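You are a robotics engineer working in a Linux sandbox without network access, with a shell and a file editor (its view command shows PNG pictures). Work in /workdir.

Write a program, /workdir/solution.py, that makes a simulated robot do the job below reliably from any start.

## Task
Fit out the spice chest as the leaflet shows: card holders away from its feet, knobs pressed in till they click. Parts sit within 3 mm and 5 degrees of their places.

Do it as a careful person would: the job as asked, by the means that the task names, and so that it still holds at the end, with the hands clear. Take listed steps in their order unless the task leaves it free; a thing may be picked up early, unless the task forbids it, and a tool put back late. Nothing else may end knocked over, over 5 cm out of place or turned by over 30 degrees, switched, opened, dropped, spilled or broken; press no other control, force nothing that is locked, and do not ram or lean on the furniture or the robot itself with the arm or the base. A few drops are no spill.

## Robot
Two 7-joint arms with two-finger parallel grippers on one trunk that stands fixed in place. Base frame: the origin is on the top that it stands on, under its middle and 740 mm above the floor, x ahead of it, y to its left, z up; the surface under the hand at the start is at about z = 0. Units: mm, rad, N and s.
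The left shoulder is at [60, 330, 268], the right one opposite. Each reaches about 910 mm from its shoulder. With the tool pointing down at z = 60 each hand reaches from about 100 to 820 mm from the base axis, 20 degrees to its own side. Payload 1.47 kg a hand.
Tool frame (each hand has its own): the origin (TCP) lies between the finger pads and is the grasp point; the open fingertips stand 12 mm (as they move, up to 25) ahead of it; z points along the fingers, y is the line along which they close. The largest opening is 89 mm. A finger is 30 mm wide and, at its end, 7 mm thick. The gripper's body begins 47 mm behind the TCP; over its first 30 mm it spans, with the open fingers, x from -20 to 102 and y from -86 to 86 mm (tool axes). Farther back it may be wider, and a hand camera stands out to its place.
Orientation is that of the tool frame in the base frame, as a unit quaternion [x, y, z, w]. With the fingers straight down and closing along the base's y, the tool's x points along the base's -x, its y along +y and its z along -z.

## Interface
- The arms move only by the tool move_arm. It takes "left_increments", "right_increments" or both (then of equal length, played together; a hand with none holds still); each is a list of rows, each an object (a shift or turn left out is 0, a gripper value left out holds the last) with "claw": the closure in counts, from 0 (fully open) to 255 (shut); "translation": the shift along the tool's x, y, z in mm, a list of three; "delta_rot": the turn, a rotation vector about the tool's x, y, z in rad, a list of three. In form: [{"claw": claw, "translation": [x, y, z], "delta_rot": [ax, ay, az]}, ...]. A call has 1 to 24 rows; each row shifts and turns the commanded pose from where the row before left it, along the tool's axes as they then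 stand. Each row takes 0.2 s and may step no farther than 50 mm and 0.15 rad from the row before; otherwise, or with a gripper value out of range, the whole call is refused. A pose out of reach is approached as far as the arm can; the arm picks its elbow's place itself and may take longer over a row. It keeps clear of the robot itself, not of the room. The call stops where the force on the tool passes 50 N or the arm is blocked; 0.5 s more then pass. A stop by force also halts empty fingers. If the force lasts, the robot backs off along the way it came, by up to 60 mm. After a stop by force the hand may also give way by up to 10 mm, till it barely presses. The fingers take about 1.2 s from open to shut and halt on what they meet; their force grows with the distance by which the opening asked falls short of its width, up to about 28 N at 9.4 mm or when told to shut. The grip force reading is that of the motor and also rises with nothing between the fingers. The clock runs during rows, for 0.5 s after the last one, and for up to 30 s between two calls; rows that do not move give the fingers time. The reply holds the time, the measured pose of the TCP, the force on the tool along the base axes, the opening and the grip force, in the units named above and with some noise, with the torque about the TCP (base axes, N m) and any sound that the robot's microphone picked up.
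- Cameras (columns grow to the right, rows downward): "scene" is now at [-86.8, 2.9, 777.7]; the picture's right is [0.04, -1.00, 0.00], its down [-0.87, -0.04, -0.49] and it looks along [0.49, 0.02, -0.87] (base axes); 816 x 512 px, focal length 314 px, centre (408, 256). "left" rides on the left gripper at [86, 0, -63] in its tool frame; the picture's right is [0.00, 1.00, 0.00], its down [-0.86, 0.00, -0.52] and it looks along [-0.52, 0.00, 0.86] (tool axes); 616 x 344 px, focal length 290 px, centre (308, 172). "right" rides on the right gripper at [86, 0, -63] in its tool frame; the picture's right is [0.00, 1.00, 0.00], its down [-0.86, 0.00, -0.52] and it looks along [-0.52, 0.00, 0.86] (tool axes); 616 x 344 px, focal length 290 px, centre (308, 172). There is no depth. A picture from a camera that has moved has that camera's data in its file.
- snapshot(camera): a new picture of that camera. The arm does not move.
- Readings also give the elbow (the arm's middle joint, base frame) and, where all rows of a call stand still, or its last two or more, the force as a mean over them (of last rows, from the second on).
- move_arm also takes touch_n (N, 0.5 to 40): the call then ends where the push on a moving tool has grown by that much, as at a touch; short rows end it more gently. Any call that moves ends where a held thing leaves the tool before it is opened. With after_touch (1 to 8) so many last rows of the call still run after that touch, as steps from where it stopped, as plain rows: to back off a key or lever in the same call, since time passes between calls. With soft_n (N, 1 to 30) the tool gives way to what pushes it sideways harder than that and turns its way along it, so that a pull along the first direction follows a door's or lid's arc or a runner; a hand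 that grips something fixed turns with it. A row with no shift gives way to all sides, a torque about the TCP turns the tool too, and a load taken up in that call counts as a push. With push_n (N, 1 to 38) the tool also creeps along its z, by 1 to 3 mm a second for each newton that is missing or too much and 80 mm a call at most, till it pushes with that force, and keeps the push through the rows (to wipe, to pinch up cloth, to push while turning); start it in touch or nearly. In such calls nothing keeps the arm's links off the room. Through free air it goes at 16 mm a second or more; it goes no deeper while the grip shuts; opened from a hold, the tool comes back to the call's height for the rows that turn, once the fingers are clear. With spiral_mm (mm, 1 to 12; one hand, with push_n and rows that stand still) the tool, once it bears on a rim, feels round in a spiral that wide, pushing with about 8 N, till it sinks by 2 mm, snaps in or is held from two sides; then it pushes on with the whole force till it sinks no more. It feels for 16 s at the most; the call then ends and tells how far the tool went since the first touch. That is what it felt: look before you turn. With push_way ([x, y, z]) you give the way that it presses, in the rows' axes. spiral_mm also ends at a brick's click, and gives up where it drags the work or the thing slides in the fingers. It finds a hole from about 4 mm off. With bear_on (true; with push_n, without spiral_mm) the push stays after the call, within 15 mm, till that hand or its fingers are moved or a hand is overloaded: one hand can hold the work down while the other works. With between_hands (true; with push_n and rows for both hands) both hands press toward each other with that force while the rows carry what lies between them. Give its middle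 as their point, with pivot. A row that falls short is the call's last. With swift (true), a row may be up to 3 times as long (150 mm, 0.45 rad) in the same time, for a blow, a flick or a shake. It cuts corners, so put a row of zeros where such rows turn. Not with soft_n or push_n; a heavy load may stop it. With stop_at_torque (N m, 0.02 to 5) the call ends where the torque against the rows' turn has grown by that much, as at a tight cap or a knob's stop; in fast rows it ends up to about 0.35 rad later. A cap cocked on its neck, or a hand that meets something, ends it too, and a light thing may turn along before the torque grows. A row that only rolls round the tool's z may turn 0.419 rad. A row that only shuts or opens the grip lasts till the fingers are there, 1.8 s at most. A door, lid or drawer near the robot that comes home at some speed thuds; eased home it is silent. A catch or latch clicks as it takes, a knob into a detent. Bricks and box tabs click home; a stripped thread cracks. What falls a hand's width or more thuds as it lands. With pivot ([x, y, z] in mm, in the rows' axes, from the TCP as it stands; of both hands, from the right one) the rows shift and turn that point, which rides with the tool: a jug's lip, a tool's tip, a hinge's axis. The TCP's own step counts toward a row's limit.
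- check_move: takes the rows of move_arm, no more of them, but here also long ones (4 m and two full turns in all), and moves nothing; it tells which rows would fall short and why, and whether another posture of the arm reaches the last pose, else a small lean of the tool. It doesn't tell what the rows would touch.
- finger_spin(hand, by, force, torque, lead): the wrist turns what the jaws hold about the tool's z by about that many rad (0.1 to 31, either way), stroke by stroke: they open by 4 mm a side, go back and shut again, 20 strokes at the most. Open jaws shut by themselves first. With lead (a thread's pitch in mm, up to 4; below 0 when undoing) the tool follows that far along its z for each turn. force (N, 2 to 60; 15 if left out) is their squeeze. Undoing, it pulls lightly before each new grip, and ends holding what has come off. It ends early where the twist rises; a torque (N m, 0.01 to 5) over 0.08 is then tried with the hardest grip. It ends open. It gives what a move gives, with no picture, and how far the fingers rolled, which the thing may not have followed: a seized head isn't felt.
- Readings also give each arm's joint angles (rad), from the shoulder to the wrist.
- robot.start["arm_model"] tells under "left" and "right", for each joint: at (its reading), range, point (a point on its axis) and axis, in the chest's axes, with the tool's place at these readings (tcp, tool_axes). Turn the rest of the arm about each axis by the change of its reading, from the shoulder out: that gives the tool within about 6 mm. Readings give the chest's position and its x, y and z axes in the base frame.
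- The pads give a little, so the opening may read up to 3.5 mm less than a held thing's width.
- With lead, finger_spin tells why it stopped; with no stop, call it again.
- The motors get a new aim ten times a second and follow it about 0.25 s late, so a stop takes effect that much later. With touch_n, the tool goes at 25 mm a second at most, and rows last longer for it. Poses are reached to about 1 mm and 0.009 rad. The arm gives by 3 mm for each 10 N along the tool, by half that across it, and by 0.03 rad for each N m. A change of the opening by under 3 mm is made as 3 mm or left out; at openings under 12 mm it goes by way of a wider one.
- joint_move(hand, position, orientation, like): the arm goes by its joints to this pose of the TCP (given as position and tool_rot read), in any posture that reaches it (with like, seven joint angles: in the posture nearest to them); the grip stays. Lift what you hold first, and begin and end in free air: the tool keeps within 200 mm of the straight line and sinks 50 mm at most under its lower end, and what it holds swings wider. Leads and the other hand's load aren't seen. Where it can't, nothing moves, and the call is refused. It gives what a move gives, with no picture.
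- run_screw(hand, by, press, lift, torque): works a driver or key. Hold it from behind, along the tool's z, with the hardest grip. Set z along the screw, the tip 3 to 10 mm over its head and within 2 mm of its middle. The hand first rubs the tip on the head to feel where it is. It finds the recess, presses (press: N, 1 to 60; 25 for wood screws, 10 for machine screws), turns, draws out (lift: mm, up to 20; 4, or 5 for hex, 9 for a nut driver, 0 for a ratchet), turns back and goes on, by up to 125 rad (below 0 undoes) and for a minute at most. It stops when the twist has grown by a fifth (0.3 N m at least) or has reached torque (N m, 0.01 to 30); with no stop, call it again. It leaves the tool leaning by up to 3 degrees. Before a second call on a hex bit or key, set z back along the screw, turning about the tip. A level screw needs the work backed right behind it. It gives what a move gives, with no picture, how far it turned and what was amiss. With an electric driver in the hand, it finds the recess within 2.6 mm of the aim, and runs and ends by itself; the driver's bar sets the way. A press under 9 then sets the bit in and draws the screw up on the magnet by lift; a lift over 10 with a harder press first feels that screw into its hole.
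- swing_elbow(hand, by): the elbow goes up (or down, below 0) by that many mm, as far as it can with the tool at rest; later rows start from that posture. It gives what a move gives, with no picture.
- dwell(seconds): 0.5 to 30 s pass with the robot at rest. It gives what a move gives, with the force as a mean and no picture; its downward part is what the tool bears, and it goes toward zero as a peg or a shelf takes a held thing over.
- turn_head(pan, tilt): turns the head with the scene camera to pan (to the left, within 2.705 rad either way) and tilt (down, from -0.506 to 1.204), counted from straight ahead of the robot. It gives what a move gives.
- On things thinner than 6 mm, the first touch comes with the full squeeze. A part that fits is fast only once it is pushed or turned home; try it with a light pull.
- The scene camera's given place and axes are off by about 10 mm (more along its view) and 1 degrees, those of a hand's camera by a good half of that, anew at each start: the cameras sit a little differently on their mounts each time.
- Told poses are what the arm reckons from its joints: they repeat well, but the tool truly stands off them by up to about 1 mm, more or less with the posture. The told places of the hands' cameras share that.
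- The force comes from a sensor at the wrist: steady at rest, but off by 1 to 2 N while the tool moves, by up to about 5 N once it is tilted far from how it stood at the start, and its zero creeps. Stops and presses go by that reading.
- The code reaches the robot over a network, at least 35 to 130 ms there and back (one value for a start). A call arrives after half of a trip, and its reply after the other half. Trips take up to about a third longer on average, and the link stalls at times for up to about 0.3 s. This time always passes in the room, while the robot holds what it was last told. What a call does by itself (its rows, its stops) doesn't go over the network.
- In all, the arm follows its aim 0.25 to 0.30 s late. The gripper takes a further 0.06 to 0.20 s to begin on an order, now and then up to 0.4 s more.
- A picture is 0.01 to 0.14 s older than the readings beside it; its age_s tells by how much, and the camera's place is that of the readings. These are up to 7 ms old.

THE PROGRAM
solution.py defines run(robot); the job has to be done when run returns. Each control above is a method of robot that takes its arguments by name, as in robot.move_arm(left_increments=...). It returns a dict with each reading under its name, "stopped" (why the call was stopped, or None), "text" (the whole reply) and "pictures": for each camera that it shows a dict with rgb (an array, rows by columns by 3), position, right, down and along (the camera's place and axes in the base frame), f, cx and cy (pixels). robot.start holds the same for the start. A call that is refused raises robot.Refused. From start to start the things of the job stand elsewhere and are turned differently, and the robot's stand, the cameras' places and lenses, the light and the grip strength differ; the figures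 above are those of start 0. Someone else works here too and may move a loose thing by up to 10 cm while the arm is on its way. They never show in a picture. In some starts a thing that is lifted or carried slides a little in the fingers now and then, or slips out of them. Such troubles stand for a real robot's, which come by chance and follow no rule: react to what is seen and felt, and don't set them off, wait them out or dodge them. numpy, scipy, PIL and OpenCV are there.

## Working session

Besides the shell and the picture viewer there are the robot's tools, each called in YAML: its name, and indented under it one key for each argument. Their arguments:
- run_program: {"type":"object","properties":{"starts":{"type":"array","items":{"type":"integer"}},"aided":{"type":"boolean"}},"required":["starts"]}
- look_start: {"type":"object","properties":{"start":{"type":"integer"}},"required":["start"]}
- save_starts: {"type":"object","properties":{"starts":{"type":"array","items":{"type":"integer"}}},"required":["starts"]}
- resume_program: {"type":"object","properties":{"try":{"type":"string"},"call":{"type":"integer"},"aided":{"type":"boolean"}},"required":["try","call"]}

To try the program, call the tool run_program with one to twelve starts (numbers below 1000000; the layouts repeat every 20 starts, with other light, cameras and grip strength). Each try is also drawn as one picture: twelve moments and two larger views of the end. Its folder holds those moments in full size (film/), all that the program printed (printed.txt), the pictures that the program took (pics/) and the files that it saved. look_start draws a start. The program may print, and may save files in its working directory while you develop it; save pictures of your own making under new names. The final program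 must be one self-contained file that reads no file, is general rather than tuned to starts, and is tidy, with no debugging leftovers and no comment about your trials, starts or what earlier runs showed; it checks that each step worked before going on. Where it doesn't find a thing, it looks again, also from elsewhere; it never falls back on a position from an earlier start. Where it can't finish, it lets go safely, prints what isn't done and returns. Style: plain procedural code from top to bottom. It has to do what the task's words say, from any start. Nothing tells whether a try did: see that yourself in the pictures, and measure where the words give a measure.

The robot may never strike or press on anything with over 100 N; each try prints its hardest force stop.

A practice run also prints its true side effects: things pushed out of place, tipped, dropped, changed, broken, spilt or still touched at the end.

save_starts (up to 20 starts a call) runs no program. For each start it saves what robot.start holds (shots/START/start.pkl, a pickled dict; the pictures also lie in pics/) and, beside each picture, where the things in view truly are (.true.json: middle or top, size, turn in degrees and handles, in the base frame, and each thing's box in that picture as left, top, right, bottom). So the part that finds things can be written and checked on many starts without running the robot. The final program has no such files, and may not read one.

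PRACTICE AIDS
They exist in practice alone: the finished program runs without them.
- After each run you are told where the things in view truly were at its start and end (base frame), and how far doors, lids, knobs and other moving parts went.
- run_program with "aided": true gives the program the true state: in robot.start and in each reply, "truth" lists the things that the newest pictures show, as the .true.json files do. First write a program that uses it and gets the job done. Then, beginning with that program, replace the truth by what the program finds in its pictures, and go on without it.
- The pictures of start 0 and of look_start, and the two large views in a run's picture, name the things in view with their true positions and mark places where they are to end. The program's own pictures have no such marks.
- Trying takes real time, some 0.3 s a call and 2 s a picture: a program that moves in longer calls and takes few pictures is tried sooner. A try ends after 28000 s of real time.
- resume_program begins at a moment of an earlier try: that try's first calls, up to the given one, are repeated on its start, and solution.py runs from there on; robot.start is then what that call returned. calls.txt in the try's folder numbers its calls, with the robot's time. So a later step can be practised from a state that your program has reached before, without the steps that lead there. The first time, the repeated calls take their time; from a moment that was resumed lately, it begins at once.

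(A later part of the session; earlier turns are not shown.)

```bash
cd /workdir; cat src/6_handling.py; cat dev/x2.py dev/x3.py dev/debug.py dev/build.py dev/off.py dev/v.py
```

```text
# ---------------------------------------------------------------- taking and placing parts

CARRY = 115.0   # how high the foot of a carried part goes
DRAWER_GRIP = 18.0


def grip(point, spin, tilt, width, inset, aside=0.0, flaw=0.0, final=True):
    """A way to hold a part: the point lies inset behind the fingertips, and aside from their middle.

    The fingers close across the part's y, turned by spin. A positive tilt lowers the camera's side of the hand.
    """
    pose = shift(*point) @ turn("z", spin) @ turn("y", tilt) @ DOWN @ shift(-aside, 0, inset - tip_reach(width))
    return {"pose": pose, "width": width, "open": min(width + 16, OPEN), "flaw": flaw, "final": final}


@functools.cache
def grips_of(kind):
    grips = []
    if kind in DIVIDERS:
        for x, spin, tilt in itertools.product((0, -25, 25), (0, 180), (0, 15, -15, 30, -30)):
            grips.append(grip((x, 0, -12), spin, tilt, 6.0, 12, flaw=abs(x) / 10 + abs(tilt) / 20))
    elif kind in DRAWERS:
        for spin, tilt in itertools.product((0, 90, 180, 270), (0, 15, -15, 30, -30, 45, -45)):
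            grips.append(grip((0, 0, -DRAWER_GRIP / 2), spin, tilt, 53.0 if spin % 180 else DEPTHS[kind], DRAWER_GRIP / 2,
                              flaw=abs(tilt) / 20, final=spin % 180 != 0 and abs(tilt) < 20))
    else:
        for spin, lean, side in itertools.product(range(0, 360, 30), (0, 15, -15, 30, -30, -45, 36, 45, 53), (1, -1)):
            if spin == 0 or lean == 0:
                tilt = lean - 76 if spin == 0 else 0
                inset = np.interp(abs(lean), (0, 15, 30), (8.3, 5.4, 3.8))
                corner = min((8.3 - inset * np.cos(np.radians(lean))) / np.sin(np.radians(abs(lean)) + 1e-6), 16) if lean else 16
                grips.append(grip((0, 0, KNOB_HEAD), spin + 90 * (1 - side), tilt * side, 19.0, inset if spin == 0 else 9,
                                  np.sign(lean) * side * (16 - corner), flaw=abs(lean) / 60, final=abs(tilt) < 42))
    return grips


def hold_costs(hand, tools, grips, solids, rise):
    """What it costs to have the open hand at each pose and straight above it; infinite where it cannot be."""
    costs = np.zeros(len(tools))
    widths = np.array([one["open"] for one in grips])
    for width, height in itertools.product(set(widths), (3.0, rise / 2, rise)):
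        some = np.flatnonzero((widths == width) & np.isfinite(costs))
        if len(some):
            gap = clearance(carried(raised(tools[some], height), hand_balls(width)), solids)
            costs[some] += np.where(gap < 2.5, np.inf, 2 * (height > 3) * np.maximum(1 - gap / 25, 0) ** 2)
    for height in (0.0, rise):
        some = np.flatnonzero(np.isfinite(costs))
        if len(some):
            costs[some] += reach(hand, raised(tools[some], height), solids)[1] / 2
    return costs


def shortfall(thing, goal, held):
    """How far above its goal a part must be let go, so that the fingers stay off the chest."""
    if thing["kind"] == "long divider":
        return 0.0
    width = {"short divider": 6.0, "knob": 19.0}.get(thing["kind"], 53.0)
    corners = [(x, y, tip_reach(width)) for x in (-15, 15) for y in (-width / 2, width / 2)]
    return max(RIM + 1.2 - apply(goal @ inv(held), corners)[:, 2].min(), 0.0)


def best_pairs(hand, thing, poses, grips, solids, at_goal=False):
    """The cost of holding a part at each of the poses (rows) with each of the grips (columns)."""
    if not grips:
        return np.zeros((len(poses), 0))
    tools = np.array([raised(pose @ one["pose"], shortfall(thing, pose, inv(one["pose"])) if at_goal else 0)
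                      for pose in poses for one in grips])
    rise = CARRY - lowest(thing["kind"], poses[0])
    return hold_costs(hand, tools, grips * len(poses), solids, max(rise, 50)).reshape(len(poses), -1)


def free_spots(thing):
    """Places on the bare bench with room round them, the handiest first."""
    picture = S["bench"]
    spots = np.array(list(itertools.product(range(200, 651, 50), range(-400, 401, 50), [0.0])))
    round_about = spots[:, None] + np.array(list(itertools.product((-45, 0, 45), (-45, 0, 45), [0])))
    at = pixels(picture, apply(inv(picture["pose"]), round_about))
    bare = (sample(np.ascontiguousarray(picture["colours"][..., COLOURS.index("grey")]), at) * within(picture, at)).mean(1)
    room = clearance(np.c_[spots[:, :2], np.full(len(spots), 150.0), np.zeros(len(spots))][:, None],
                     [(into @ np.diag([1, 1, 0, 1.0]), half, radius) for into, half, radius in obstacles("left", thing)[:3]]
                     + [(into @ np.diag([1, 1, 0, 1.0]), half + [0, 0, 99], radius) for other in THINGS if other is not thing
                        for into, half, radius in solids_of(other["kind"], other["pose"])], 150)
    cost = np.linalg.norm(spots[:, :2] - [400, 0], axis=1) - 2 * room
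    return [spots[k] for k in np.argsort(cost) if bare[k] > 0.8 and room[k] > 75]


def plan(thing, goals):
    """Chooses a hand, a grip and where the part goes next: to a goal, or first to a better place on the bench."""
    grips = grips_of(thing["kind"])
    finals = [one for one in grips if one["final"]]
    solids = {hand: obstacles(hand, thing) for hand in HANDS}
    takes, options = {}, []
    for hand in HANDS:
        costs = best_pairs(hand, thing, [thing["pose"]], grips, solids[hand])[0] + [one["flaw"] for one in grips]
        takes[hand] = [(costs[k], grips[k]) for k in np.argsort(costs) if np.isfinite(costs[k])]
        direct = [(cost, one) for cost, one in takes[hand] if one["final"]][:8]
        puts = best_pairs(hand, thing, goals, [one for _, one in direct], solids[hand], True)
        options += [(cost + puts[:, k].min(), hand, one, goals[puts[:, k].argmin()], True) for k, (cost, one) in enumerate(direct)]
    best = min(options, key=lambda option: option[0], default=(np.inf,))
    if best[0] < 6 or thing["kind"] in DIVIDERS:
        spots = []
    else:
        spots = free_spots(thing)[:12]
        rest = resting(thing["kind"], turn("y", 76) if thing["kind"] == "knob" else np.eye(4))
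        finals = [one for one in finals if np.isfinite(best_pairs("left", thing, [shift(450, 330) @ rest], [one], []).min())
                  or thing["kind"] != "knob"] if False else finals
        ends = {hand: best_pairs(hand, thing, goals, finals, solids[hand], True).min(0) + [one["flaw"] for one in finals]
                for hand in HANDS}
    for k, spot in enumerate(spots):
        poses = [shift(*spot) @ turn("z", yaw) @ rest for yaw in range(0, 360, 30)]
        onward = np.min([(best_pairs(hand, thing, poses, finals, solids[hand]) + ends[hand]).min(1) for hand in HANDS], 0)
        for hand in HANDS:
            puts = best_pairs(hand, thing, poses, [one for _, one in takes[hand][:6]], solids[hand]) + onward[:, None] + 3
            for column, (cost, one) in enumerate(takes[hand][:6]):
                best = min(best, (cost + puts[:, column].min(), hand, one, poses[puts[:, column].argmin()], False),
                           key=lambda option: option[0])
        if np.isfinite(best[0]) and k >= 2:
            break
    if not np.isfinite(best[0]):
        raise Trouble(f"no way to handle the {thing['kind']} where it lies")
    S["plan cost"] = best[0] #D
    return best[1:]


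def take(thing, hand, grip):
    """Picks a part up, after a last look at it from just above."""
    kind, planned = thing["kind"], thing["pose"]
    rise = max(CARRY - lowest(kind, planned), 50)
    go(hand, raised(planned @ grip["pose"], rise))
    set_fingers(hand, grip["open"])
    glide(hand, raised(planned @ grip["pose"], 50))
    picture = look(hand)
    solids = hiders(picture, thing)
    score, shown, pose = match_near(picture, kind, [planned], 10, solids)
    pose = refine(picture, kind, pose, solids, [3, 3, 0.5, 1e-5, 1e-5, 0.05])[0]
    log("   before grip", kind, score, shown, (inv(planned) @ pose)[:3, 3], apart(pose, planned)[1]) #D
    thing["sure"] = False
    if score < SURE - 0.1 or apart(pose, planned)[0] > 8 or apart(pose, planned)[1] > 12:
        glide(hand, raised(S["aim"][hand], rise - 50))
        raise Trouble(f"the {kind} is no longer where it was")
    goal = pose @ grip["pose"]
    stopped = glide(hand, raised(goal, 35)) or glide(hand, raised(goal, 4), pace=5, touch_n=5)
    if not stopped and kind == "knob" and lowest(kind, planned) < 5:
        if glide(hand, raised(goal, -3), pace=1.01, touch_n=2.5):
            log("   table at", tool(hand)[2, 3] - goal[2, 3], force(hand)) #D
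            goal = raised(goal, tool(hand)[2, 3] - goal[2, 3] + 1.6)
        else:
            goal = raised(goal, -2)
    if not stopped:
        glide(hand, goal)
        set_fingers(hand, 0)
        log("   gripped", opening(hand), force(hand)) #D
    if stopped or not -4 < opening(hand) - grip["width"] < 2:
        set_fingers(hand, grip["open"])
        glide(hand, raised(S["aim"][hand], rise))
        raise Trouble(f"the fingers did not get hold of the {kind}")
    thing.update(hand=hand, held=inv(grip["pose"]), grip=grip)
    glide(hand, raised(goal, rise))


def measure_held(pictures, thing):
    """Finds how a part sits between the fingers, where it may have slid or swung. The first picture leads."""
    kind, hand = thing["kind"], tool(thing["hand"])
    solids = [hiders(picture, thing) for picture in pictures]
    pads = hand @ shift(*apply(thing["held"], MIDDLE[kind]) if kind == "knob" else (0, 0, tip_reach(opening(thing["hand"])) - 9))
    best = (0.0, 0.0, thing["held"])
    for span, swings in ((0, [0]), (6, range(-6, 7, 2)), (20, range(-30, 31, 3))):
        if best[1] < 0.78:
            guesses = [pads @ turn("y", angle) @ inv(pads) @ hand @ thing["held"] for angle in swings]
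            start = inv(pads) @ search(pictures[0], kind, guesses, span, solids[0], hand[:3, [0, 2]].T)[1]
            x, share = fit([(picture, kind, screens, lambda x, into=inv(picture["pose"]) @ pads: into @ twist(x) @ start)
                            for picture, screens in zip(pictures, solids)], np.array([2, 0.4, 1.5, 0.004, 0.04, 0.004]))
            pose = pads @ twist(x) @ start
            best = max(best, (scores(pictures[0], kind, pose, solids[0])[0][0], share, inv(hand) @ pose),
                       key=lambda match: match[0] + match[1])
    change = inv(inv(hand) @ pads) @ best[2] @ inv(inv(thing["grip"]["pose"])) @ inv(hand) @ pads #D
    log("   held", kind, best[0], best[1], change[:3, 3], np.degrees(rotation_vector(change))) #D
    thing["held"] = best[2]
    thing["pose"] = hand @ thing["held"]


def chest_in(picture):
    """The chest's pose as this picture shows it, which is what counts for the arm that took it."""
    chest = of_kind("chest")[0]
    solids = hiders(picture, chest)
    best = (0.0, chest["pose"])
    for span in (0, 5):
        if best[0] < 0.75:
            guess = search(picture, "chest", [chest["pose"]], span, solids)[1]
            best = max(best, refine(picture, "chest", guess, solids, np.array([2, 2, 1, 0.003, 0.003, 0.004]))[::-1],
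                       key=lambda match: match[0])
    log("   chest", best[0], (inv(chest["pose"]) @ best[1])[:3, 3], np.degrees(rotation_vector(inv(chest["pose"]) @ best[1]))) #D
    return best[1]


def sight(thing, place):
    """Measures the held part against the chest. Gives the pose of the part's place as seen from here.

    A divider shows only its edge to the hand that holds it, so the other hand looks at its face.
    """
    hand = thing["hand"]
    pictures = [look(hand)]
    chest = chest_in(pictures[0])
    if thing["kind"] in DIVIDERS:
        side = view_of(middle_of(thing) - 25 * UP, 290, [OTHER[hand]], without=thing, across=thing["pose"][:3, 0], slope=35)
        side["pose"] = chest @ inv(chest_in(side)) @ side["pose"]
        pictures.insert(0, side)
        park(OTHER[hand])
    measure_held(pictures, thing)
    return chest @ place


def feel_in(hand, seat, attempts, firm=6):
    """Lowers the tool to its seat. Where the part catches, lifts it a little and tries beside. Tells if it got there."""
    for k in attempts:
        aim = shift(*0.33 * k ** 0.5 * np.array([np.cos(2.4 * k), np.sin(2.4 * k)])) @ seat
        height = S["aim"][hand][2, 3] - seat[2, 3]
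        glide(hand, raised(aim, height + 3.5), raised(aim, height + 1.5 * (k != attempts[0])))
        caught = glide(hand, raised(aim, max(height - 7, -1)), pace=1.01, touch_n=2.5)
        if not caught and height > 6:
            caught = glide(hand, raised(aim, -1), pace=3, touch_n=firm)
        log("   peck", k, "at", tool(hand)[2, 3] - seat[2, 3], force(hand), bool(caught)) #D
        if tool(hand)[2, 3] < seat[2, 3] + 1.2:
            return True
    return False


def let_go(thing, rise=55):
    hand = thing["hand"]
    thing["hand"] = None
    set_fingers(hand, opening(hand) + 10)
    glide(hand, raised(S["aim"][hand], rise))


def put_down(thing, pose):
    """Sets a held part on the bench."""
    hand = thing["hand"]
    go(hand, raised(pose @ inv(thing["held"]), CARRY))
    measure_held([look(hand)], thing)
    goal = pose @ inv(thing["held"])
    glide(hand, raised(goal, 40))
    glide(hand, raised(goal, 5), pace=5, touch_n=5) or glide(hand, raised(goal, -5), pace=1.01, touch_n=2)
    log("   put down at", tool(hand)[2, 3] - goal[2, 3]) #D
    let_go(thing, CARRY)
    thing["pose"] = pose


def put_in(thing, goal):
    """Carries a held part over its place in the chest, feels it in and lets go."""
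    hand, kind = thing["hand"], thing["kind"]
    place = inv(of_kind("chest")[0]["pose"]) @ goal
    length = RIM - lowest(kind, goal)
    go(hand, raised(goal @ inv(thing["held"]), length + 35))
    for first in range(0, 36, 12):
        glide(hand, raised(goal @ inv(thing["held"]), length + 22))
        goal = sight(thing, place)
        glide(hand, raised(goal @ inv(thing["held"]), length + 4))
        seat = raised(goal @ inv(thing["held"]), shortfall(thing, goal, thing["held"]))
        entry = goal @ shift(y=1.1 * (kind in DRAWERS)) @ inv(goal) @ seat
        if feel_in(hand, entry, range(12)):
            break
    else:
        raise Trouble(f"the {kind} does not go in")
    if kind in DRAWERS:
        glide(hand, shift(*(seat - entry)[:3, 3]) @ S["aim"][hand])
    log("   seated", force(hand), opening(hand), "short", shortfall(thing, goal, thing["held"])) #D
    let_go(thing)
    thing["pose"] = of_kind("chest")[0]["pose"] @ place


def inspect(thing):
    """Takes a close look at a loose part and corrects what is known of it."""
    kinds = DRAWERS if thing["kind"] in DRAWERS else (thing["kind"],)
    picture = view_of(middle_of(thing), 150 if thing["kind"] == "knob" else 180, without=thing)
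    score, shown, pose, kind = recognise(picture, kinds, middle_of(thing), 20, hiders(picture, thing))
    log("inspect", thing["kind"], "->", kind, score, shown, pose[:3, 3], round(heading(pose))) #D
    if score > SURE:
        thing.update(kind=kind, pose=pose, sure=True)
    else:
        forget(thing)
def wake(robot):
    S.update(robot=robot, reply=robot.start, mount={camera: np.zeros(6) for camera in HANDS + ("scene",)},
             arms={hand: arm_chain(robot.start["arm_model"][hand], shift(z=268)) for hand in HANDS})
    S["aim"] = {hand: tool(hand) for hand in HANDS}
    S["eye"] = {hand: inv(tool(hand)) @ picture_from(hand, robot.start["pictures"][hand])["told"] for hand in HANDS}
import pickle
_look=look; SNAPS=[]
def look(camera):
    p=_look(camera)
    SNAPS.append({'cam':camera,'reply':{k:v for k,v in S['reply'].items() if k not in('pictures','text','truth','arm_model')},'things':[dict(t) for t in THINGS],'mount':dict(S['mount']),'eye':S['eye']})
    pickle.dump(SNAPS,open('snaps.pkl','wb'))
    return p
def check(thing):
    hand=[h for h in HANDS if np.abs(joints(h)-PARKED).max()>.15][0]
    p=look(hand); ch=of_kind('chest')[0]
    C=refine(p,'chest',ch['pose'],hiders(p,ch),np.array([2,2,1,.002,.002,.004]))[0]; G=C@inv(ch['pose'])@thing['pose']
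    r=[refine(p,thing['kind'],raised(G,z),hiders(p,thing),np.array([1,1,3,.02,.02,.01])) for z in (0,5,10)]
    T,sh=max(r,key=lambda r:r[1]); log('CHECK',thing['kind'],sh,(inv(G)@T)[:3,3],np.degrees(rotation_vector(inv(G)@T)))
def do(kind,goals):
    th=[t for t in of_kind(kind) if not t['done']][0]
    for i in range(3):
        if not th['sure']: inspect(th)
        hand,g,T,fin=plan(th,goals); log('PLAN',kind,hand,fin,S['plan cost'])
        take(th,hand,g)
        if fin: break
        put_down(th,T)
    put_in(th,T); th['done']=True; check(th); return th
def run(robot):
    wake(robot); survey(); read_rack(); C=of_kind('chest')[0]['pose']
    try:
        do('long divider',[C@shift(0,11,80)@turn('z',a) for a in (0,180)])
        for x in (-30,30): do('short divider',[C@shift(x,3,80)@turn('z',90)])
        for t in of_kind(*DRAWERS): inspect(t)
        for k in DRAWERS:
            for x in COLUMNS: do(k,[C@shift(x,ROWS[k],80)])
    except Trouble as e: print('TROUBLE',e); log('TROUBLE',e); return
    p=head_view(0,1.0)


np.set_printoptions(precision=2, suppress=True, linewidth=170)
import sys
LOGFILE = open("log.txt", "a") if "/runs/" in __import__("os").getcwd() or __name__ != "__main__" else sys.stdout
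def log(*a):
    print("%6.1f" % S.get("reply", {}).get("clock", 0), *[("%.2f" % x if isinstance(x, (float, np.floating)) else x) for x in a], flush=True, file=LOGFILE)
def overlay(p, items=None, s=2, crop=None):
    im = cv2.resize(p.get('raw', p['rgb']).clip(0, 255).astype(np.uint8), None, fx=s, fy=s, interpolation=cv2.INTER_CUBIC)
    allp = []
    for it in (items if items is not None else THINGS):
        kind, pose = (it['kind'], it['pose']) if isinstance(it, dict) else it
        T = inv(p['pose']) @ pose; e = outward(kind, inv(T)[:3, 3])[0]
        e = e[unhidden(p['pose'][:3, 3], apply(pose, e[:, :3]), hiders(p, it) if isinstance(it, dict) else p['robot'])]
        at = (pixels(p, apply(T, e[:, :3])) + .5) * s - .5; allp.append(at)
        for q in at:
            if abs(q).max() < 1e4: cv2.circle(im, tuple((q * 16).astype(int).tolist()), 12, (0, 255, 0), -1, cv2.LINE_AA, 4)
    if crop:
        m = np.vstack(allp); c = ((m.min(0) + m.max(0)) / 2).astype(int); x, y = np.maximum(c - crop // 2, 0); im = im[y:y + crop, x:x + crop]
    return im
import sys,glob,re
# build.py [final] [extra files...]: concatenates src/*.py into solution.py
args=sys.argv[1:]
final='final' in args
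upto=[a for a in args if a.isdigit()]
fs=sorted(glob.glob('/workdir/src/[0-9]_*.py'))
if upto: fs=[f for f in fs if int(f.split('/')[-1][0])<=int(upto[0])]
s=''.join(open(f).read() for f in fs)
if final:
    s=''.join(l for l in s.splitlines(True) if not l.rstrip().endswith('#D'))
else:
    s+=open('/workdir/dev/debug.py').read()
    for a in args:
        if a.endswith('.py'): s+='\n\n'+open(a).read()
out=[a[4:] for a in args if a.startswith('out=')]
open(out[0] if out else '/workdir/solution.py','w').write(s)
print(len(s.splitlines()),'lines')
# offline helpers: exec the sources, load saved pictures
import sys,glob,json,pickle,time,os
from PIL import Image
for f in sorted(glob.glob('/workdir/src/[0-9]_*.py')): exec(compile(open(f).read(),f,'exec'))
exec(open('/workdir/dev/debug.py').read())
sys.path.insert(0,'/workdir/dev')
from mont import mont
def start(s):
    st=pickle.load(open(f'/workdir/shots/{s%20}/start.pkl','rb'))
    S.update(reply=dict(st),arms={h:arm_chain(st['arm_model'][h],shift(0,0,268)) for h in HANDS},mount={c:np.zeros(6) for c in ('left','right','scene')})
    THINGS.clear(); return st
MOUNT=np.eye(4); MOUNT[:3,:3]=np.array([[0,1,0],[-0.8545,0,-0.5194],[-0.5194,0,0.8545]]).T; MOUNT[:3,3]=86,0,-63
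def pic(f,width=88.7,parked=False):
    j=json.load(open(f[:-4]+'.json')); j['rgb']=np.array(Image.open(f).convert('RGB')); cam=f[:-4].split('_')[-1].rstrip('0123456789')
    if cam in HANDS:
        T=np.eye(4); T[:3,:3]=np.transpose([j['right'],j['down'],j['along']]); T[:3,3]=j['position']; T=T@inv(MOUNT)
        S['reply'][cam+'_position']=T[:3,3]; S['reply'][cam+'_tool_rot']=Rotation.from_matrix(T[:3,:3]).as_quat(); S['reply'][cam+'_grip_width']=width
    if parked:
        for h in HANDS: S['reply'][h+'_joint angles']=PARKED
    p=picture_from(cam,j); p['raw']=j['rgb']; return p
def truth(s):
    out={}
    for c in ('scene','left','right'):
        for t in json.load(open(f'/workdir/shots/{s%20}/pics/000_{c}.true.json'))['things']: out[tuple(t['centre'])]=t
    return list(out.values())
def mount0():
    S['mount']['left']=np.array([-1.81,-5.89,1.13,.0063,.0002,.0092]); S['mount']['right']=np.array([-1.89,2.04,3.4,.0071,.0101,.0073])
def snaps(run):
    """pictures of a run with the state at each"""
    s=int(run.split('start')[-1]); start(s); L=pickle.load(open(f'/workdir/runs/{run}/snaps.pkl','rb'))
    fs=sorted(f for f in glob.glob(f'/workdir/runs/{run}/pics/*.png') if not f.split('/')[-1].startswith('000_'))
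    assert len(fs)>=len(L),(len(fs),len(L))
    for f,sn in zip(fs,L): sn['file']=f
    return L
def load(sn,things=True,mount=None):
    S['reply']=sn['reply']; S['mount']=dict(mount or sn['mount']); S['eye']=sn['eye']
    if things: THINGS[:]=[dict(t) for t in sn['things']]
    j=json.load(open(sn['file'][:-4]+'.json')); j['rgb']=np.array(Image.open(sn['file']).convert('RGB'))
    p=picture_from(sn['cam'],j); p['raw']=j['rgb']; return p
# v.py run idx... : overlays of the state after each picture
exec(open('/workdir/dev/off.py').read())
L=snaps(sys.argv[1]); ims=[]
if len(sys.argv)<3: print([(i,s['cam'][0],round(s['reply']['clock'])) for i,s in enumerate(L)]); sys.exit()
for a in sys.argv[2:]:
    raw=a.endswith('r'); i=int(a.rstrip('r')); p=load(L[i]); 
    for t in THINGS:
        if t['hand'] and not raw: measure_held([p],t)
    ims.append(overlay(p,[] if raw else [t for t in THINGS if t['kind'] not in('leaflet','back board','clutter')],1.5 if p['camera']!='scene' else 1.13))
mont(ims,'/workdir/pics/a.png',1,2)
```

```bash
cd /workdir; cat runs/017_start0/log.txt | cut -c1-190; echo ======; cat runs/017_start2/log.txt | cut -c1-190 | tail -75
```

```text
   8.7 fixture chest 0.76 1.00 (array([456.15, 191.08,  -0.  ]), np.float64(45.1))
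   8.7 fixture back board 0.68 0.90 (array([ 778.41, -111.08,    0.  ]), np.float64(-135.0))
   8.7 fixture leaflet 0.74 1.00 (array([655.11, 106.42,   0.  ]), np.float64(-137.9))
   8.7 fixture rack 0.73 0.89 (array([659.53, 357.26,   0.  ]), np.float64(45.2))
   8.7 fixture block 0.86 1.00 (array([ 359.61, -110.35,    0.  ]), np.float64(45.3))
  14.2    posture off [-0.06  0.    0.06 -0.01 -0.    0.01  0.01] [ 0.36  0.02  0.    1.99 -0.    1.13 -0.16]
  14.2    chest view left [0.63 0.88]
  18.3    posture off [-0.08 -0.01  0.07  0.    0.02 -0.   -0.02] [ 0.25 -0.17  0.    2.3  -0.    1.01  1.82]
  18.3    chest view left [0.58 0.81]
  25.4    chest view left [0.66 0.78]
  28.7    chest view left [0.59 0.88]
  28.7 camera left [-0.19 -6.11  1.2   0.36 -0.54  1.23] chest [ -1.64 -10.61  -0.     0.     0.    -0.28] share 0.84
  37.2    chest view right [0.89]
  41.9    chest view right [0.77]
  45.2    chest view right [0.82]
  49.4    chest view right [0.97]
  49.4 camera right [-0.22  2.82  6.18  0.75  0.42  0.87] chest [ 1.   1.1 -0.   0.  -0.  -0. ] share 0.88
  51.7    posture off [ 0.08 -0.01 -0.08  0.01 -0.   -0.01  0.  ] [ 0.37 -0.07 -0.01  1.38  0.19  1.64  0.03]
  54.6 camera scene [  4.25 -14.89   5.53  -0.83   0.83   0.46] chest [-0.    0.   -0.   -0.   -0.   -0.01] share 0.76
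  54.6 fixture back board 0.71 0.90 (array([ 784.18, -122.8 ,   -0.  ]), np.float64(-134.8))
  54.6 fixture leaflet 0.70 1.00 (array([662.64,  95.12,  -0.  ]), np.float64(-137.5))
  54.6 fixture rack 0.76 0.96 (array([667.67, 341.32,  -0.  ]), np.float64(-135.1))
  54.6 fixture block 0.85 1.00 (array([ 367.91, -121.82,    0.  ]), np.float64(-135.0))
  54.6    part? deep drawer 0.83 1.00 [293.75 296.25  70.  ] (array([296.23, 290.76,  74.  ]), -136)
  54.6    part? deep drawer 0.83 1.00 [125.    54.38  70.  ] (array([128.42,  52.87,  74.  ]), -106)
  54.6    part? deep drawer 0.83 1.00 [192.5  189.38  70.  ] (array([195.5 , 185.25,  74.  ]), -120)
  54.6    part? shallow drawer 0.77 1.00 [299.38  65.62  70.  ] (array([294.88,  68.26,  74.  ]), 0)
  54.6    part? shallow drawer 0.79 1.00 [440.   -18.75  70.  ] (array([433.11, -14.16,  74.  ]), 65)
  54.6    part? shallow drawer 0.82 1.00 [ 310.62 -193.12   70.  ] (array([ 309.34, -201.11,   74.  ]), -149)
  54.6    part? deep drawer 0.45 0.88 [535.62 -18.75  70.  ] (array([529.36, -39.57,  74.  ]), 152)
  54.6    part? deep drawer 0.41 0.71 [620.   37.5  70. ] (array([615.12,  24.88,  74.  ]), 160)
  70.5 rack [0.45 0.85 0.77 0.51 0.85 0.77 0.89 0.68 0.67]
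  70.5 PLAN long divider left True 0.44
  81.0    before grip long divider 0.82 0.78 [ 0.23 -2.06 -0.01] 0.10
  87.0    gripped 6.00 [ 0.18 -0.02  0.1 ]
  90.5    posture off [-0.13 -0.    0.13 -0.    0.01  0.   -0.01] [ 0.36 -0.1  -0.    2.26 -0.    0.97 -2.  ]
  91.3    chest 0.81 [ 1.1  -0.28 -0.59] [ 0.09  0.01 -0.13]
  95.2    chest 0.75 [ 0.34 -0.05 -0.68] [-0.12 -0.01  0.03]
  99.5    held long divider 0.77 0.69 [-0.43  0.14  0.73] [-0.02 -0.01  0.18]
 110.3    peck 0 at -0.44 [ 0.  -0.1  0.9] False
 110.3    seated [ 0.  -0.1  0.9] 6.00 short 0.00
 112.5 CHECK long divider 0.85 [ 0.38 -0.3  -0.45] [ 0.21  0.18 -0.05]
 112.5 PLAN short divider left True 0.44
 118.3    before grip short divider 0.87 1.00 [ 0.49 -1.67 -0.07] 0.58
 123.9    gripped 6.00 [0.25 0.35 0.11]
 128.4    posture off [-0.06  0.    0.06 -0.    0.    0.   -0.01] [ 0.29 -0.08  0.    2.24 -0.    0.98 -0.5 ]
 129.2    chest 0.95 [ 1.91 -0.14 -0.36] [ 0.03  0.08 -0.07]
 133.9    posture off [-0.07 -0.    0.06  0.    0.02 -0.01 -0.02] [ 0.72 -0.22  0.11  2.19 -0.35  1.04 -1.54]
 135.5    posture off [-0.18  0.    0.18 -0.    0.01  0.01 -0.01] [ 1.08 -0.05 -0.    2.21 -0.51  0.58 -2.21]
 135.5    chest 0.84 [-0.75 -0.27 -0.8 ] [ 0.01 -0.01 -0.08]
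 140.8    held short divider 0.81 0.68 [-0.84  0.97  3.21] [0.03 0.97 0.17]
 149.2    peck 0 at -0.63 [ 0.8 -1.4  0.2] False
 149.2    seated [ 0.8 -1.4  0.2] 6.00 short 22.57
 151.5 CHECK short divider 0.84 [ 0.81 -0.12  7.68] [-0.03  0.07  0.3 ]
 151.5 PLAN short divider left True 0.44
 157.3    before grip short divider 0.89 1.00 [ 3.39 -1.41  0.01] 0.38
 162.7    gripped 6.00 [ 0.18 -0.13  0.21]
 168.2    chest 0.93 [ 1.94  0.19 -0.34] [ 0.03  0.08 -0.07]
 175.6    chest 0.87 [-1.1   0.43 -0.9 ] [ 0.04  0.01 -0.07]
 181.2    held short divider 0.80 0.80 [-4.49  1.05 -0.34] [-0.09 -0.07  0.15]
 189.1    peck 0 at -1.12 [ 0.1 -0.4 -0.1] False
 189.1    seated [ 0.1 -0.4 -0.1] 6.00 short 25.94
 191.4 CHECK short divider 0.88 [ 0.3  -0.01  2.51] [-0.01  0.08  0.27]
 193.5 inspect deep drawer -> deep drawer 0.89 1.00 [293.81 288.93  74.  ] -136
 198.9 inspect deep drawer -> deep drawer 0.89 1.00 [129.75  51.15  74.  ] -106
 201.8 inspect deep drawer -> deep drawer 0.92 1.00 [195.79 184.35  74.  ] -120
 204.8 inspect shallow drawer -> shallow drawer 0.89 1.00 [294.58  67.47  74.  ] 0
 208.8 inspect shallow drawer -> shallow drawer 0.88 1.00 [432.73 -14.78  74.  ] 64
 212.0    posture off [-0.05  0.    0.06 -0.   -0.02  0.    0.02] [ 1.13  0.43  0.    1.64  0.    1.07 -2.53]
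 212.0 inspect shallow drawer -> shallow drawer 0.88 1.00 [ 309.63 -200.73   74.  ] -149
 212.0 PLAN deep drawer left True 1.42
 216.5    posture off [ 0.07  0.   -0.07 -0.   -0.    0.    0.  ] [ 0.69 -0.08  0.03  2.14 -0.08  1.19 -1.49]
 221.6    before grip deep drawer 0.75 1.00 [-0.14  0.07  0.52] 0.06
 227.5    gripped 52.90 [0.02 0.1  0.31]
 232.2    chest 0.92 [ 2.05 -0.24 -0.75] [ 0.08  0.02 -0.03]
 232.2    held deep drawer 0.62 0.93 [1.3  1.57 6.5 ] [0.03 0.63 0.2 ]
 241.8    peck 0 at -1.44 [-2.3 -1.3  1.8] False
 242.7    seated [-0.9 -2.3  0.5] 52.90 short 17.06
 244.9 CHECK deep drawer 0.68 [0.95 0.34 9.29] [ 0.89  0.48 -0.46]
 244.9 PLAN deep drawer right True 0.71
 255.1    before grip deep drawer 0.86 1.00 [-1.03 -0.47  0.41] 0.43
 261.2    gripped 52.90 [ 0.12 -0.13  0.36]
 266.7    chest 0.95 [-0.14  0.36 -0.02] [0.12 0.04 0.01]
 266.7    held deep drawer 0.68 0.86 [0.11 0.65 7.89] [-0.1   1.19  0.05]
 275.8    peck 0 at -1.05 [-0.7 -0.1  0.6] False
 276.6    seated [-1.9 -3.2  2.4] 52.90 short 11.72
 279.2 CHECK deep drawer 0.92 [-0.31  3.08  3.65] [ 1.43  0.07 -0.12]
 279.2 PLAN deep drawer right True 0.72
 285.2    before grip deep drawer 0.78 1.00 [ 0.31 -0.2   0.44] 0.27
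 291.2    gripped 52.90 [ 0.26 -0.14  0.03]
 296.4    chest 0.79 [0.02 0.51 0.26] [0.11 0.03 0.05]
 296.4    held deep drawer 0.65 0.86 [-0.03  0.09 -0.56] [-0.09  0.45  0.04]
 304.8    peck 0 at -0.55 [ 0.3  0.2 -0.6] False
 305.6    seated [ 0.1 -0.1 -0.6] 52.90 short 19.72
 308.5 CHECK deep drawer 0.93 [-0.94  1.72  2.04] [ 0.46  0.22 -0.11]
 308.5 PLAN shallow drawer left True 0.44
 321.5    before grip shallow drawer 0.90 1.00 [-0.38 -0.74  0.6 ] 0.08
 327.6    gripped 52.90 [-0.13 -0.05  0.35]
 334.0    posture off [ 0.18  0.   -0.19 -0.    0.02  0.   -0.01] [ 0.27  0.06  0.    2.07  0.    1.01 -0.52]
 334.8    chest 0.83 [ 1.88 -0.14 -1.09] [-0.1   0.05 -0.05]
 334.8    held shallow drawer 0.66 0.59 [-1.35  0.14  3.32] [ 0.03 -1.21  0.06]
 339.7    stop: stopped in row 7 (left hand): the force on the tool changed by as much as was asked; the commanded pose now li
 339.7    peck 0 at 55.70 [0.  0.3 0.6] True
 342.2    stop: stopped in row 4 (left hand): the force on the tool changed by as much as was asked; the commanded pose now li
 342.2    peck 1 at 55.70 [-0.2  0.2  0.4] True
 344.9    stop: stopped in row 5 (left hand): the force on the tool changed by as much as was asked; the commanded pose now li
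 344.9    peck 2 at 55.50 [0.2 0.1 0.8] True
 347.5    stop: stopped in row 5 (left hand): the force on the tool changed by as much as was asked; the commanded pose now li
 347.5    peck 3 at 55.70 [-0.2  0.2  0.4] True
 350.0    stop: stopped in row 4 (left hand): the force on the tool changed by as much as was asked; the commanded pose now li
 350.0    peck 4 at 55.50 [0.2 0.  0.3] True
 352.5    stop: stopped in row 4 (left hand): the force on the tool changed by as much as was asked; the commanded pose now li
 352.5    peck 5 at 55.60 [-0.1  0.2  0.5] True
 355.1    stop: stopped in row 5 (left hand): the force on the tool changed by as much as was asked; the commanded pose now li
 355.1    peck 6 at 55.50 [-0.1  0.1  0.7] True
 357.8    stop: stopped in row 4 (left hand): the force on the tool changed by as much as was asked; the commanded pose now li
 357.8    peck 7 at 55.50 [ 0.3 -0.1  0.3] True
 360.3    stop: stopped in row 4 (left hand): the force on the tool changed by as much as was asked; the commanded pose now li
 360.3    peck 8 at 55.70 [-0.1  0.   0.3] True
 362.8    stop: stopped in row 4 (left hand): the force on the tool changed by as much as was asked; the commanded pose now li
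 362.8    peck 9 at 55.80 [0.  0.1 0.3] True
 365.5    stop: stopped in row 5 (left hand): the force on the tool changed by as much as was asked; the commanded pose now li
 365.5    peck 10 at 55.60 [-0.3  0.5  0.6] True
 367.9    stop: stopped in row 4 (left hand): the force on the tool changed by as much as was asked; the commanded pose now li
 367.9    peck 11 at 55.60 [-0.1  0.1  0.6] True
 368.8    chest 0.83 [ 1.71 -0.55 -1.12] [-0.08  0.04 -0.04]
 368.8    held shallow drawer 0.71 0.89 [1.47 0.98 0.25] [0.01 0.29 0.06]
 377.3    peck 0 at -1.32 [0.3 0.  0.1] False
 378.1    seated [ 0.6 -1.  -0.9] 52.90 short 20.19
 380.4 CHECK shallow drawer 0.90 [0.56 0.52 1.99] [-0.82 -0.15  0.05]
 380.4 PLAN shallow drawer right True 0.44
 389.3    posture off [-0.14  0.01  0.14 -0.01 -0.02  0.01  0.01] [ 0.7   0.1  -0.    2.03 -0.    1.02 -1.99]
 391.6    before grip shallow drawer 0.89 1.00 [1.41 0.21 0.74] 0.29
 397.5    gripped 53.20 [-0.04  0.36  0.26]
 406.3    chest 0.80 [ 0.07  0.32 -0.52] [ 0.07  0.03 -0.06]
 406.3    held shallow drawer 0.71 0.88 [1.45 0.33 0.09] [-0.3   0.3   0.18]
 414.9    peck 0 at -1.12 [0.3 0.2 0. ] False
 415.7    seated [ 0.6  0.  -0.2] 53.20 short 19.79
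 417.9 CHECK shallow drawer 0.84 [-0.18  1.71  4.49] [0.75 0.02 0.1 ]
 417.9 PLAN shallow drawer left True 0.44
 420.4    posture off [ 0.09 -0.   -0.09  0.   -0.01 -0.    0.01] [ 0.44 -0.07 -0.01  1.41  0.01  1.63  0.82]
 430.0    before grip shallow drawer 0.80 1.00 [ 1.5  -0.67  0.18] 0.12
 436.0    gripped 52.90 [0.16 0.14 0.47]
 440.1    chest 0.81 [ 1.49 -0.09 -0.61] [-0.14  0.02 -0.07]
 440.1    held shallow drawer 0.67 0.87 [-0.35  1.49 -0.05] [0.07 0.2  0.04]
 448.6    peck 0 at -1.12 [-0.2  0.3  0.4] False
 449.4    seated [-0.2 -0.2  0.2] 52.90 short 20.09
 451.7 CHECK shallow drawer 0.94 [-0.23  0.35  2.39] [ 0.13  0.34 -0.04]
======
 172.9 CHECK short divider 0.84 [-0.27 -0.52 11.7 ] [-0.39 -0.14  0.17]
 172.9 PLAN short divider right True 0.54
 176.5    posture off [-0.06 -0.    0.06  0.    0.01 -0.01 -0.01] [ 1.39 -0.13 -0.    2.3   0.    0.97  1.39]
 178.6    before grip short divider 0.96 1.00 [-1.37  1.16  0.21] 0.20
 184.2    gripped 6.10 [ 0.17 -0.18  0.2 ]
 189.8    chest 0.88 [-0.5   0.25  0.76] [ 0.17 -0.06  0.09]
 196.4    stop: stopped (left hand): the arm was blocked (upper arm on something outside); the commanded pose is now the measu
 196.4    posture off [-0.03  0.06  0.04 -0.04  0.02  0.01  0.01] [ 1.13 -0.56 -0.    2.62 -0.6   0.93 -1.69]
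 196.4    view failed
 197.5    chest 0.87 [ 0.41 -0.62 -0.05] [-0.   -0.06 -0.05]
 202.3    held short divider 0.78 0.78 [ 0.42  0.4  -0.78] [ 0.    0.55 -0.1 ]
 210.7    peck 0 at -0.59 [-0.2  1.1  0.2] False
 210.7    seated [-0.2  1.1  0.2] 6.10 short 25.28
 212.8 CHECK short divider 0.75 [-0.19  0.15  1.9 ] [ 0.03 -0.63  0.34]
 214.7 inspect deep drawer -> deep drawer 0.92 1.00 [ 525.1 -139.1   74. ] -158
 218.0 inspect deep drawer -> deep drawer 0.89 1.00 [598.63 -30.01  74.  ] 88
 228.3    posture off [-0.03  0.01  0.05 -0.01 -0.05  0.01  0.02] [ 0.17  0.87 -0.    1.08 -0.08  0.85 -1.36]
 228.3 inspect deep drawer -> deep drawer 0.89 1.00 [849.14 216.05  74.  ] -87
 231.4 inspect shallow drawer -> shallow drawer 0.89 1.00 [761.64  15.87  74.  ] 133
 234.9 inspect shallow drawer -> shallow drawer 0.87 1.00 [683.83 316.18  74.  ] 12
 245.1 inspect shallow drawer -> shallow drawer 0.92 1.00 [785.63 -85.77  74.  ] -3
 245.1 PLAN deep drawer left True 0.44
 248.8    posture off [ 0.1  -0.01 -0.1   0.01  0.   -0.01 -0.01] [ 0.18 -0.01  0.01  1.36 -0.1   1.46 -0.55]
 259.1    before grip deep drawer 0.88 1.00 [-1.58  1.86  1.72] 0.05
 265.3    gripped 52.90 [0.03 0.05 0.76]
 272.6    chest 0.89 [ 0.55 -0.65  0.67] [-0.04 -0.   -0.06]
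 272.6    held deep drawer 0.71 0.90 [0.16 0.49 0.3 ] [ 0.07  0.3  -0.06]
 281.1    peck 0 at -0.63 [0.  0.5 1.6] False
 282.0    seated [0.2 2.2 1.3] 52.90 short 18.34
 284.1 CHECK deep drawer 0.95 [0.59 1.71 1.69] [ 0.23 -0.06 -0.32]
 284.1 PLAN deep drawer left True 0.44
 294.3    before grip deep drawer 0.92 1.00 [-0.04 -1.22  1.14] 0.33
 300.4    gripped 52.90 [0.18 0.27 0.73]
 305.5    posture off [ 0.06  0.   -0.06 -0.    0.02  0.   -0.02] [ 0.67  0.34 -0.    1.66  0.    1.14 -0.14]
 310.0    chest 0.91 [ 0.64 -0.58  0.58] [-0.06  0.02 -0.08]
 310.0    held deep drawer 0.68 0.90 [ 1.23  0.45 -0.8 ] [-0.06  0.03 -0.  ]
 318.5    peck 0 at -1.17 [ 0.   0.3 -0.2] False
 319.3    seated [0.3 1.  0.1] 52.90 short 19.46
 321.5 CHECK deep drawer 0.90 [-0.43  1.36  4.85] [-1.89  0.02  0.15]
 321.5 PLAN deep drawer left False 5.39
 328.5    before grip deep drawer 0.83 1.00 [ 0.02 -0.29  1.62] 0.03
 334.7    gripped 52.90 [0.09 0.17 0.22]
 339.6    posture off [-0.03 -0.    0.05  0.01 -0.04 -0.01  0.02] [ 0.67  0.7  -0.01  1.19  0.3   1.12 -1.55]
 340.9    held deep drawer 0.73 0.67 [-0.83 -0.59 -2.  ] [-0.   -6.68 -0.03]
 345.5    stop: stopped in row 8 (left hand): the force on the tool changed by as much as was asked; the commanded pose now li
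 345.5    put down at 6.10
 350.1 inspect deep drawer -> deep drawer 0.89 1.00 [ 392.11 -204.79   74.  ] 121
 350.1 PLAN deep drawer left True 0.44
 355.6    before grip deep drawer 0.90 1.00 [-0.15  0.23  1.45] 0.23
 361.7    gripped 52.90 [0.25 0.13 0.75]
 370.1    chest 0.83 [ 0.71 -0.18  0.25] [ 0.1   0.06 -0.09]
 370.1    held deep drawer 0.67 0.80 [0.89 0.5  0.68] [ 0.11  0.16 -0.06]
 378.6    peck 0 at -0.35 [-0.2  0.1  1.5] False
 379.5    seated [-1.1  1.9  3.6] 52.90 short 18.42
 382.2 CHECK deep drawer 0.90 [-0.23  2.26  2.08] [-0.15  0.02 -0.07]
 382.2 PLAN shallow drawer left False 5.39
 388.5    before grip shallow drawer 0.92 1.00 [0.89 0.48 0.8 ] 0.13
 394.7    gripped 44.60 [0.08 0.27 0.77]
 399.3    held shallow drawer 0.80 0.90 [ 1.54  0.01 -1.43] [ 0.07 -0.11 -0.15]
 404.9    stop: stopped in row 5 (left hand): the force on the tool changed by as much as was asked; the commanded pose now li
 404.9    put down at 1.58
 409.4 inspect shallow drawer -> shallow drawer 0.94 1.00 [ 399.61 -200.19   74.  ] 30
 409.4 PLAN shallow drawer left True 0.44
 416.2    before grip shallow drawer 0.89 1.00 [ 0.22 -0.76  1.64] 0.18
 423.0    gripped 52.90 [0.12 0.26 0.76]
 427.8    chest 0.91 [ 0.89 -1.75  0.84] [ 0.06 -0.08 -0.07]
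 427.8    held shallow drawer 0.92 0.93 [-0.12 -0.63 -0.02] [-0.07  0.1   0.07]
 436.3    peck 0 at -0.62 [-0.3  0.1  1.7] False
 437.2    seated [-0.3  1.6  3.8] 52.90 short 18.54
 439.7 CHECK shallow drawer 0.98 [ 0.99 -1.38  1.58] [ 2.24 -0.63 -0.06]
 439.7 PLAN shallow drawer left True 0.62
 444.8    before grip shallow drawer 0.94 1.00 [-0.06 -0.73  1.55] 0.49
 450.9    gripped 52.90 [-0.02  0.15  0.85]
 452.5    stop: stopped in row 4 (left hand): the held thing left the tool; the commanded pose is now the measured one
 452.5 TROUBLE the shallow drawer slipped out of the fingers
```

View /workdir/runs/017_start2/film.png

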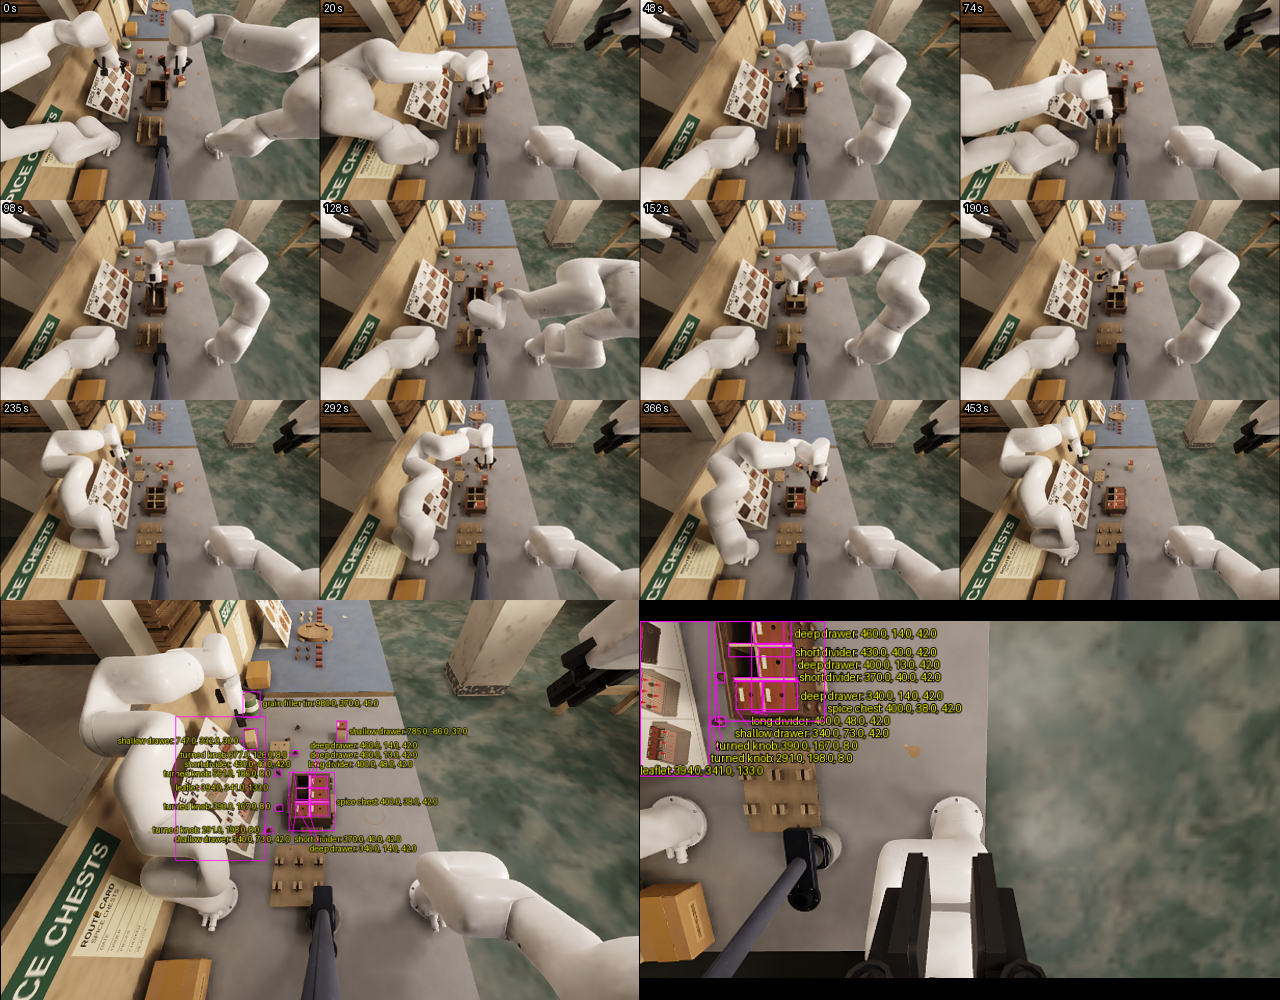

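```bash
cd /workdir; head -40 runs/017_start2/log.txt | cut -c1-170; cat runs/017_start2/printed.txt | tail -20; ls runs/017_start2; grep -n -B3 -A3 "196\.[0-9]" runs/017_start2/calls.txt | cut -c1-330; python3 dev/v.py 017_start2
```

```text
   8.7 fixture chest 0.67 1.00 (array([375.85,  26.72,   0.  ]), np.float64(1.4))
   8.7 fixture back board 0.64 0.75 (array([382.18, 440.61,   0.  ]), np.float64(-0.6))
   8.7 fixture leaflet 0.68 0.98 (array([392.76, 229.76,   0.  ]), np.float64(3.2))
   8.7 fixture rack 0.75 0.88 (array([134.37,  69.92,  -0.  ]), np.float64(-0.3))
   8.7 fixture block 0.85 1.00 (array([657.8 , 176.91,  -0.  ]), np.float64(-0.4))
  15.4    posture off [-0.1  -0.    0.1   0.   -0.01 -0.    0.01] [ 0.74  0.08 -0.    1.92 -0.    1.14  0.21]
  15.4    chest view left [0.79 0.6 ]
  20.1    chest view left [0.79 0.65]
  24.7    posture off [-0.11 -0.    0.1   0.    0.02 -0.   -0.02] [ 0.77 -0.13  0.    2.26  0.    1.01  0.25]
  27.8    posture off [-0.05  0.    0.05 -0.    0.01  0.   -0.01] [ 0.7  -0.16 -0.    2.3  -0.    1.01  2.27]
  27.8    chest view left [0.93 0.55]
  30.8    chest view left [0.87 0.58]
  30.8 camera left [-7.23 -2.3  -5.47  0.88 -0.85 -0.11] chest [25.02 10.08  0.   -0.   -0.   -1.32] share 0.86
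  38.6    chest view right [0.9]
  42.0    posture off [-0.06  0.    0.07 -0.   -0.01  0.    0.01] [ 0.89  0.17  0.    1.92 -0.    1.06 -1.2 ]
  42.0    chest view right [0.87]
  44.6    posture off [-0.06  0.    0.06 -0.   -0.01  0.    0.01] [ 1.08  0.21 -0.    1.88 -0.31  1.26 -2.46]
  44.6    chest view right [0.86]
  51.9    chest view right [0.77]
  51.9 camera right [ 1.77 -4.21  2.11 -0.99  1.16 -0.55] chest [-0.87  0.69  0.    0.   -0.    0.14] share 0.86
  58.3 camera scene [ -3.85  -1.58 -20.72   0.66  -0.82   0.13] chest [ 0. -0.  0.  0. -0.  0.] share 0.81
  58.3 fixture back board 0.67 0.78 (array([468.58, 481.4 ,  -0.  ]), np.float64(-0.1))
  58.3 fixture leaflet 0.68 1.00 (array([411.49, 260.34,  -0.  ]), np.float64(1.8))
  58.3 fixture rack 0.78 0.89 (array([134.62,  80.73,   0.  ]), np.float64(-0.2))
  58.3 fixture block 0.90 1.00 (array([675.85, 195.34,   0.  ]), np.float64(-0.2))
  58.3    part? deep drawer 0.84 1.00 [ 524.38 -131.25   70.  ] (array([ 527.64, -140.11,   74.  ]), -158)
  58.3    part? deep drawer 0.82 1.00 [614.38 -30.    70.  ] (array([601.41, -29.75,  74.  ]), 87)
  58.3    part? deep drawer 0.77 1.00 [845.  217.5  70. ] (array([849.35, 216.11,  74.  ]), -86)
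  58.3    part? shallow drawer 0.82 1.00 [766.25  20.62  70.  ] (array([762.47,  15.9 ,  74.  ]), 137)
  58.3    part? shallow drawer 0.76 0.89 [687.5  313.12  70.  ] (array([683.46, 316.81,  74.  ]), 10)
  58.3    part? shallow drawer 0.78 1.00 [788.75 -91.88  70.  ] (array([789.51, -86.81,  74.  ]), -4)
  58.3    part? deep drawer 0.42 0.54 [434.38 279.38  70.  ] (array([445.57, 285.07,  74.  ]), -49)
  58.3    part? shallow drawer 0.41 0.70 [524.38 273.75  70.  ] (array([511.14, 278.33,  74.  ]), 48)
  58.3    part? shallow drawer 0.29 0.90 [378.12  43.12  70.  ] (array([383.21,  39.14,  74.  ]), -175)
  58.3    part? shallow drawer 0.42 0.69 [248.75 279.38  70.  ] (array([249.67, 279.6 ,  74.  ]), -1)
  76.8 rack [0.46 0.84 0.76 0.49 0.84 0.74 0.84 0.62 0.62]
  76.8 PLAN long divider right True 1.19
  90.0    before grip long divider 0.83 0.80 [-2.1   0.87  0.1 ] 0.13
  95.5    gripped 6.10 [ 0.17 -0.45  0.28]
  99.3    chest 0.80 [0.15 0.09 0.51] [ 0.1  -0.06 -0.01]
TROUBLE the shallow drawer slipped out of the fingers
calls.txt
film
film.png
log.txt
pics
printed.txt
snaps.pkl
solution.py
110-110 189.8 s move_arm
111-111 190.0 s snapshot
112-112 193.1 s joint_move
113:113 196.4 s joint_move
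114-114 197.5 s joint_move
115-115 197.6 s snapshot
116-116 200.1 s joint_move
[(0, 's', 9), (1, 'l', 15), (2, 'l', 20), (3, 'l', 28), (4, 'l', 31), (5, 'r', 39), (6, 'r', 42), (7, 'r', 45), (8, 'r', 52), (9, 's', 58), (10, 'l', 70), (11, 'l', 77), (12, 'r', 90), (13, 'r', 99), (14, 'l', 102), (15, 'r', 123), (16, 'r', 128), (17, 'r', 138), (18, 'l', 144), (19, 'r', 173), (20, 'r', 179), (21, 'r', 190), (22, 'l', 198), (23, 'r', 213), (24, 'r', 215), (25, 'r', 218), (26, 'l', 228), (27, 'l', 231), (28, 'l', 235), (29, 'r', 245), (30, 'l', 259), (31, 'l', 273), (32, 'l', 284), (33, 'l', 294), (34, 'l', 310), (35, 'l', 322), (36, 'l', 328), (37, 'l', 341), (38, 'l', 350), (39, 'l', 356), (40, 'l', 370), (41, 'l', 382), (42, 'l', 388), (43, 'l', 399), (44, 'l', 409), (45, 'l', 416), (46, 'l', 428), (47, 'l', 440), (48, 'l', 445)]
```

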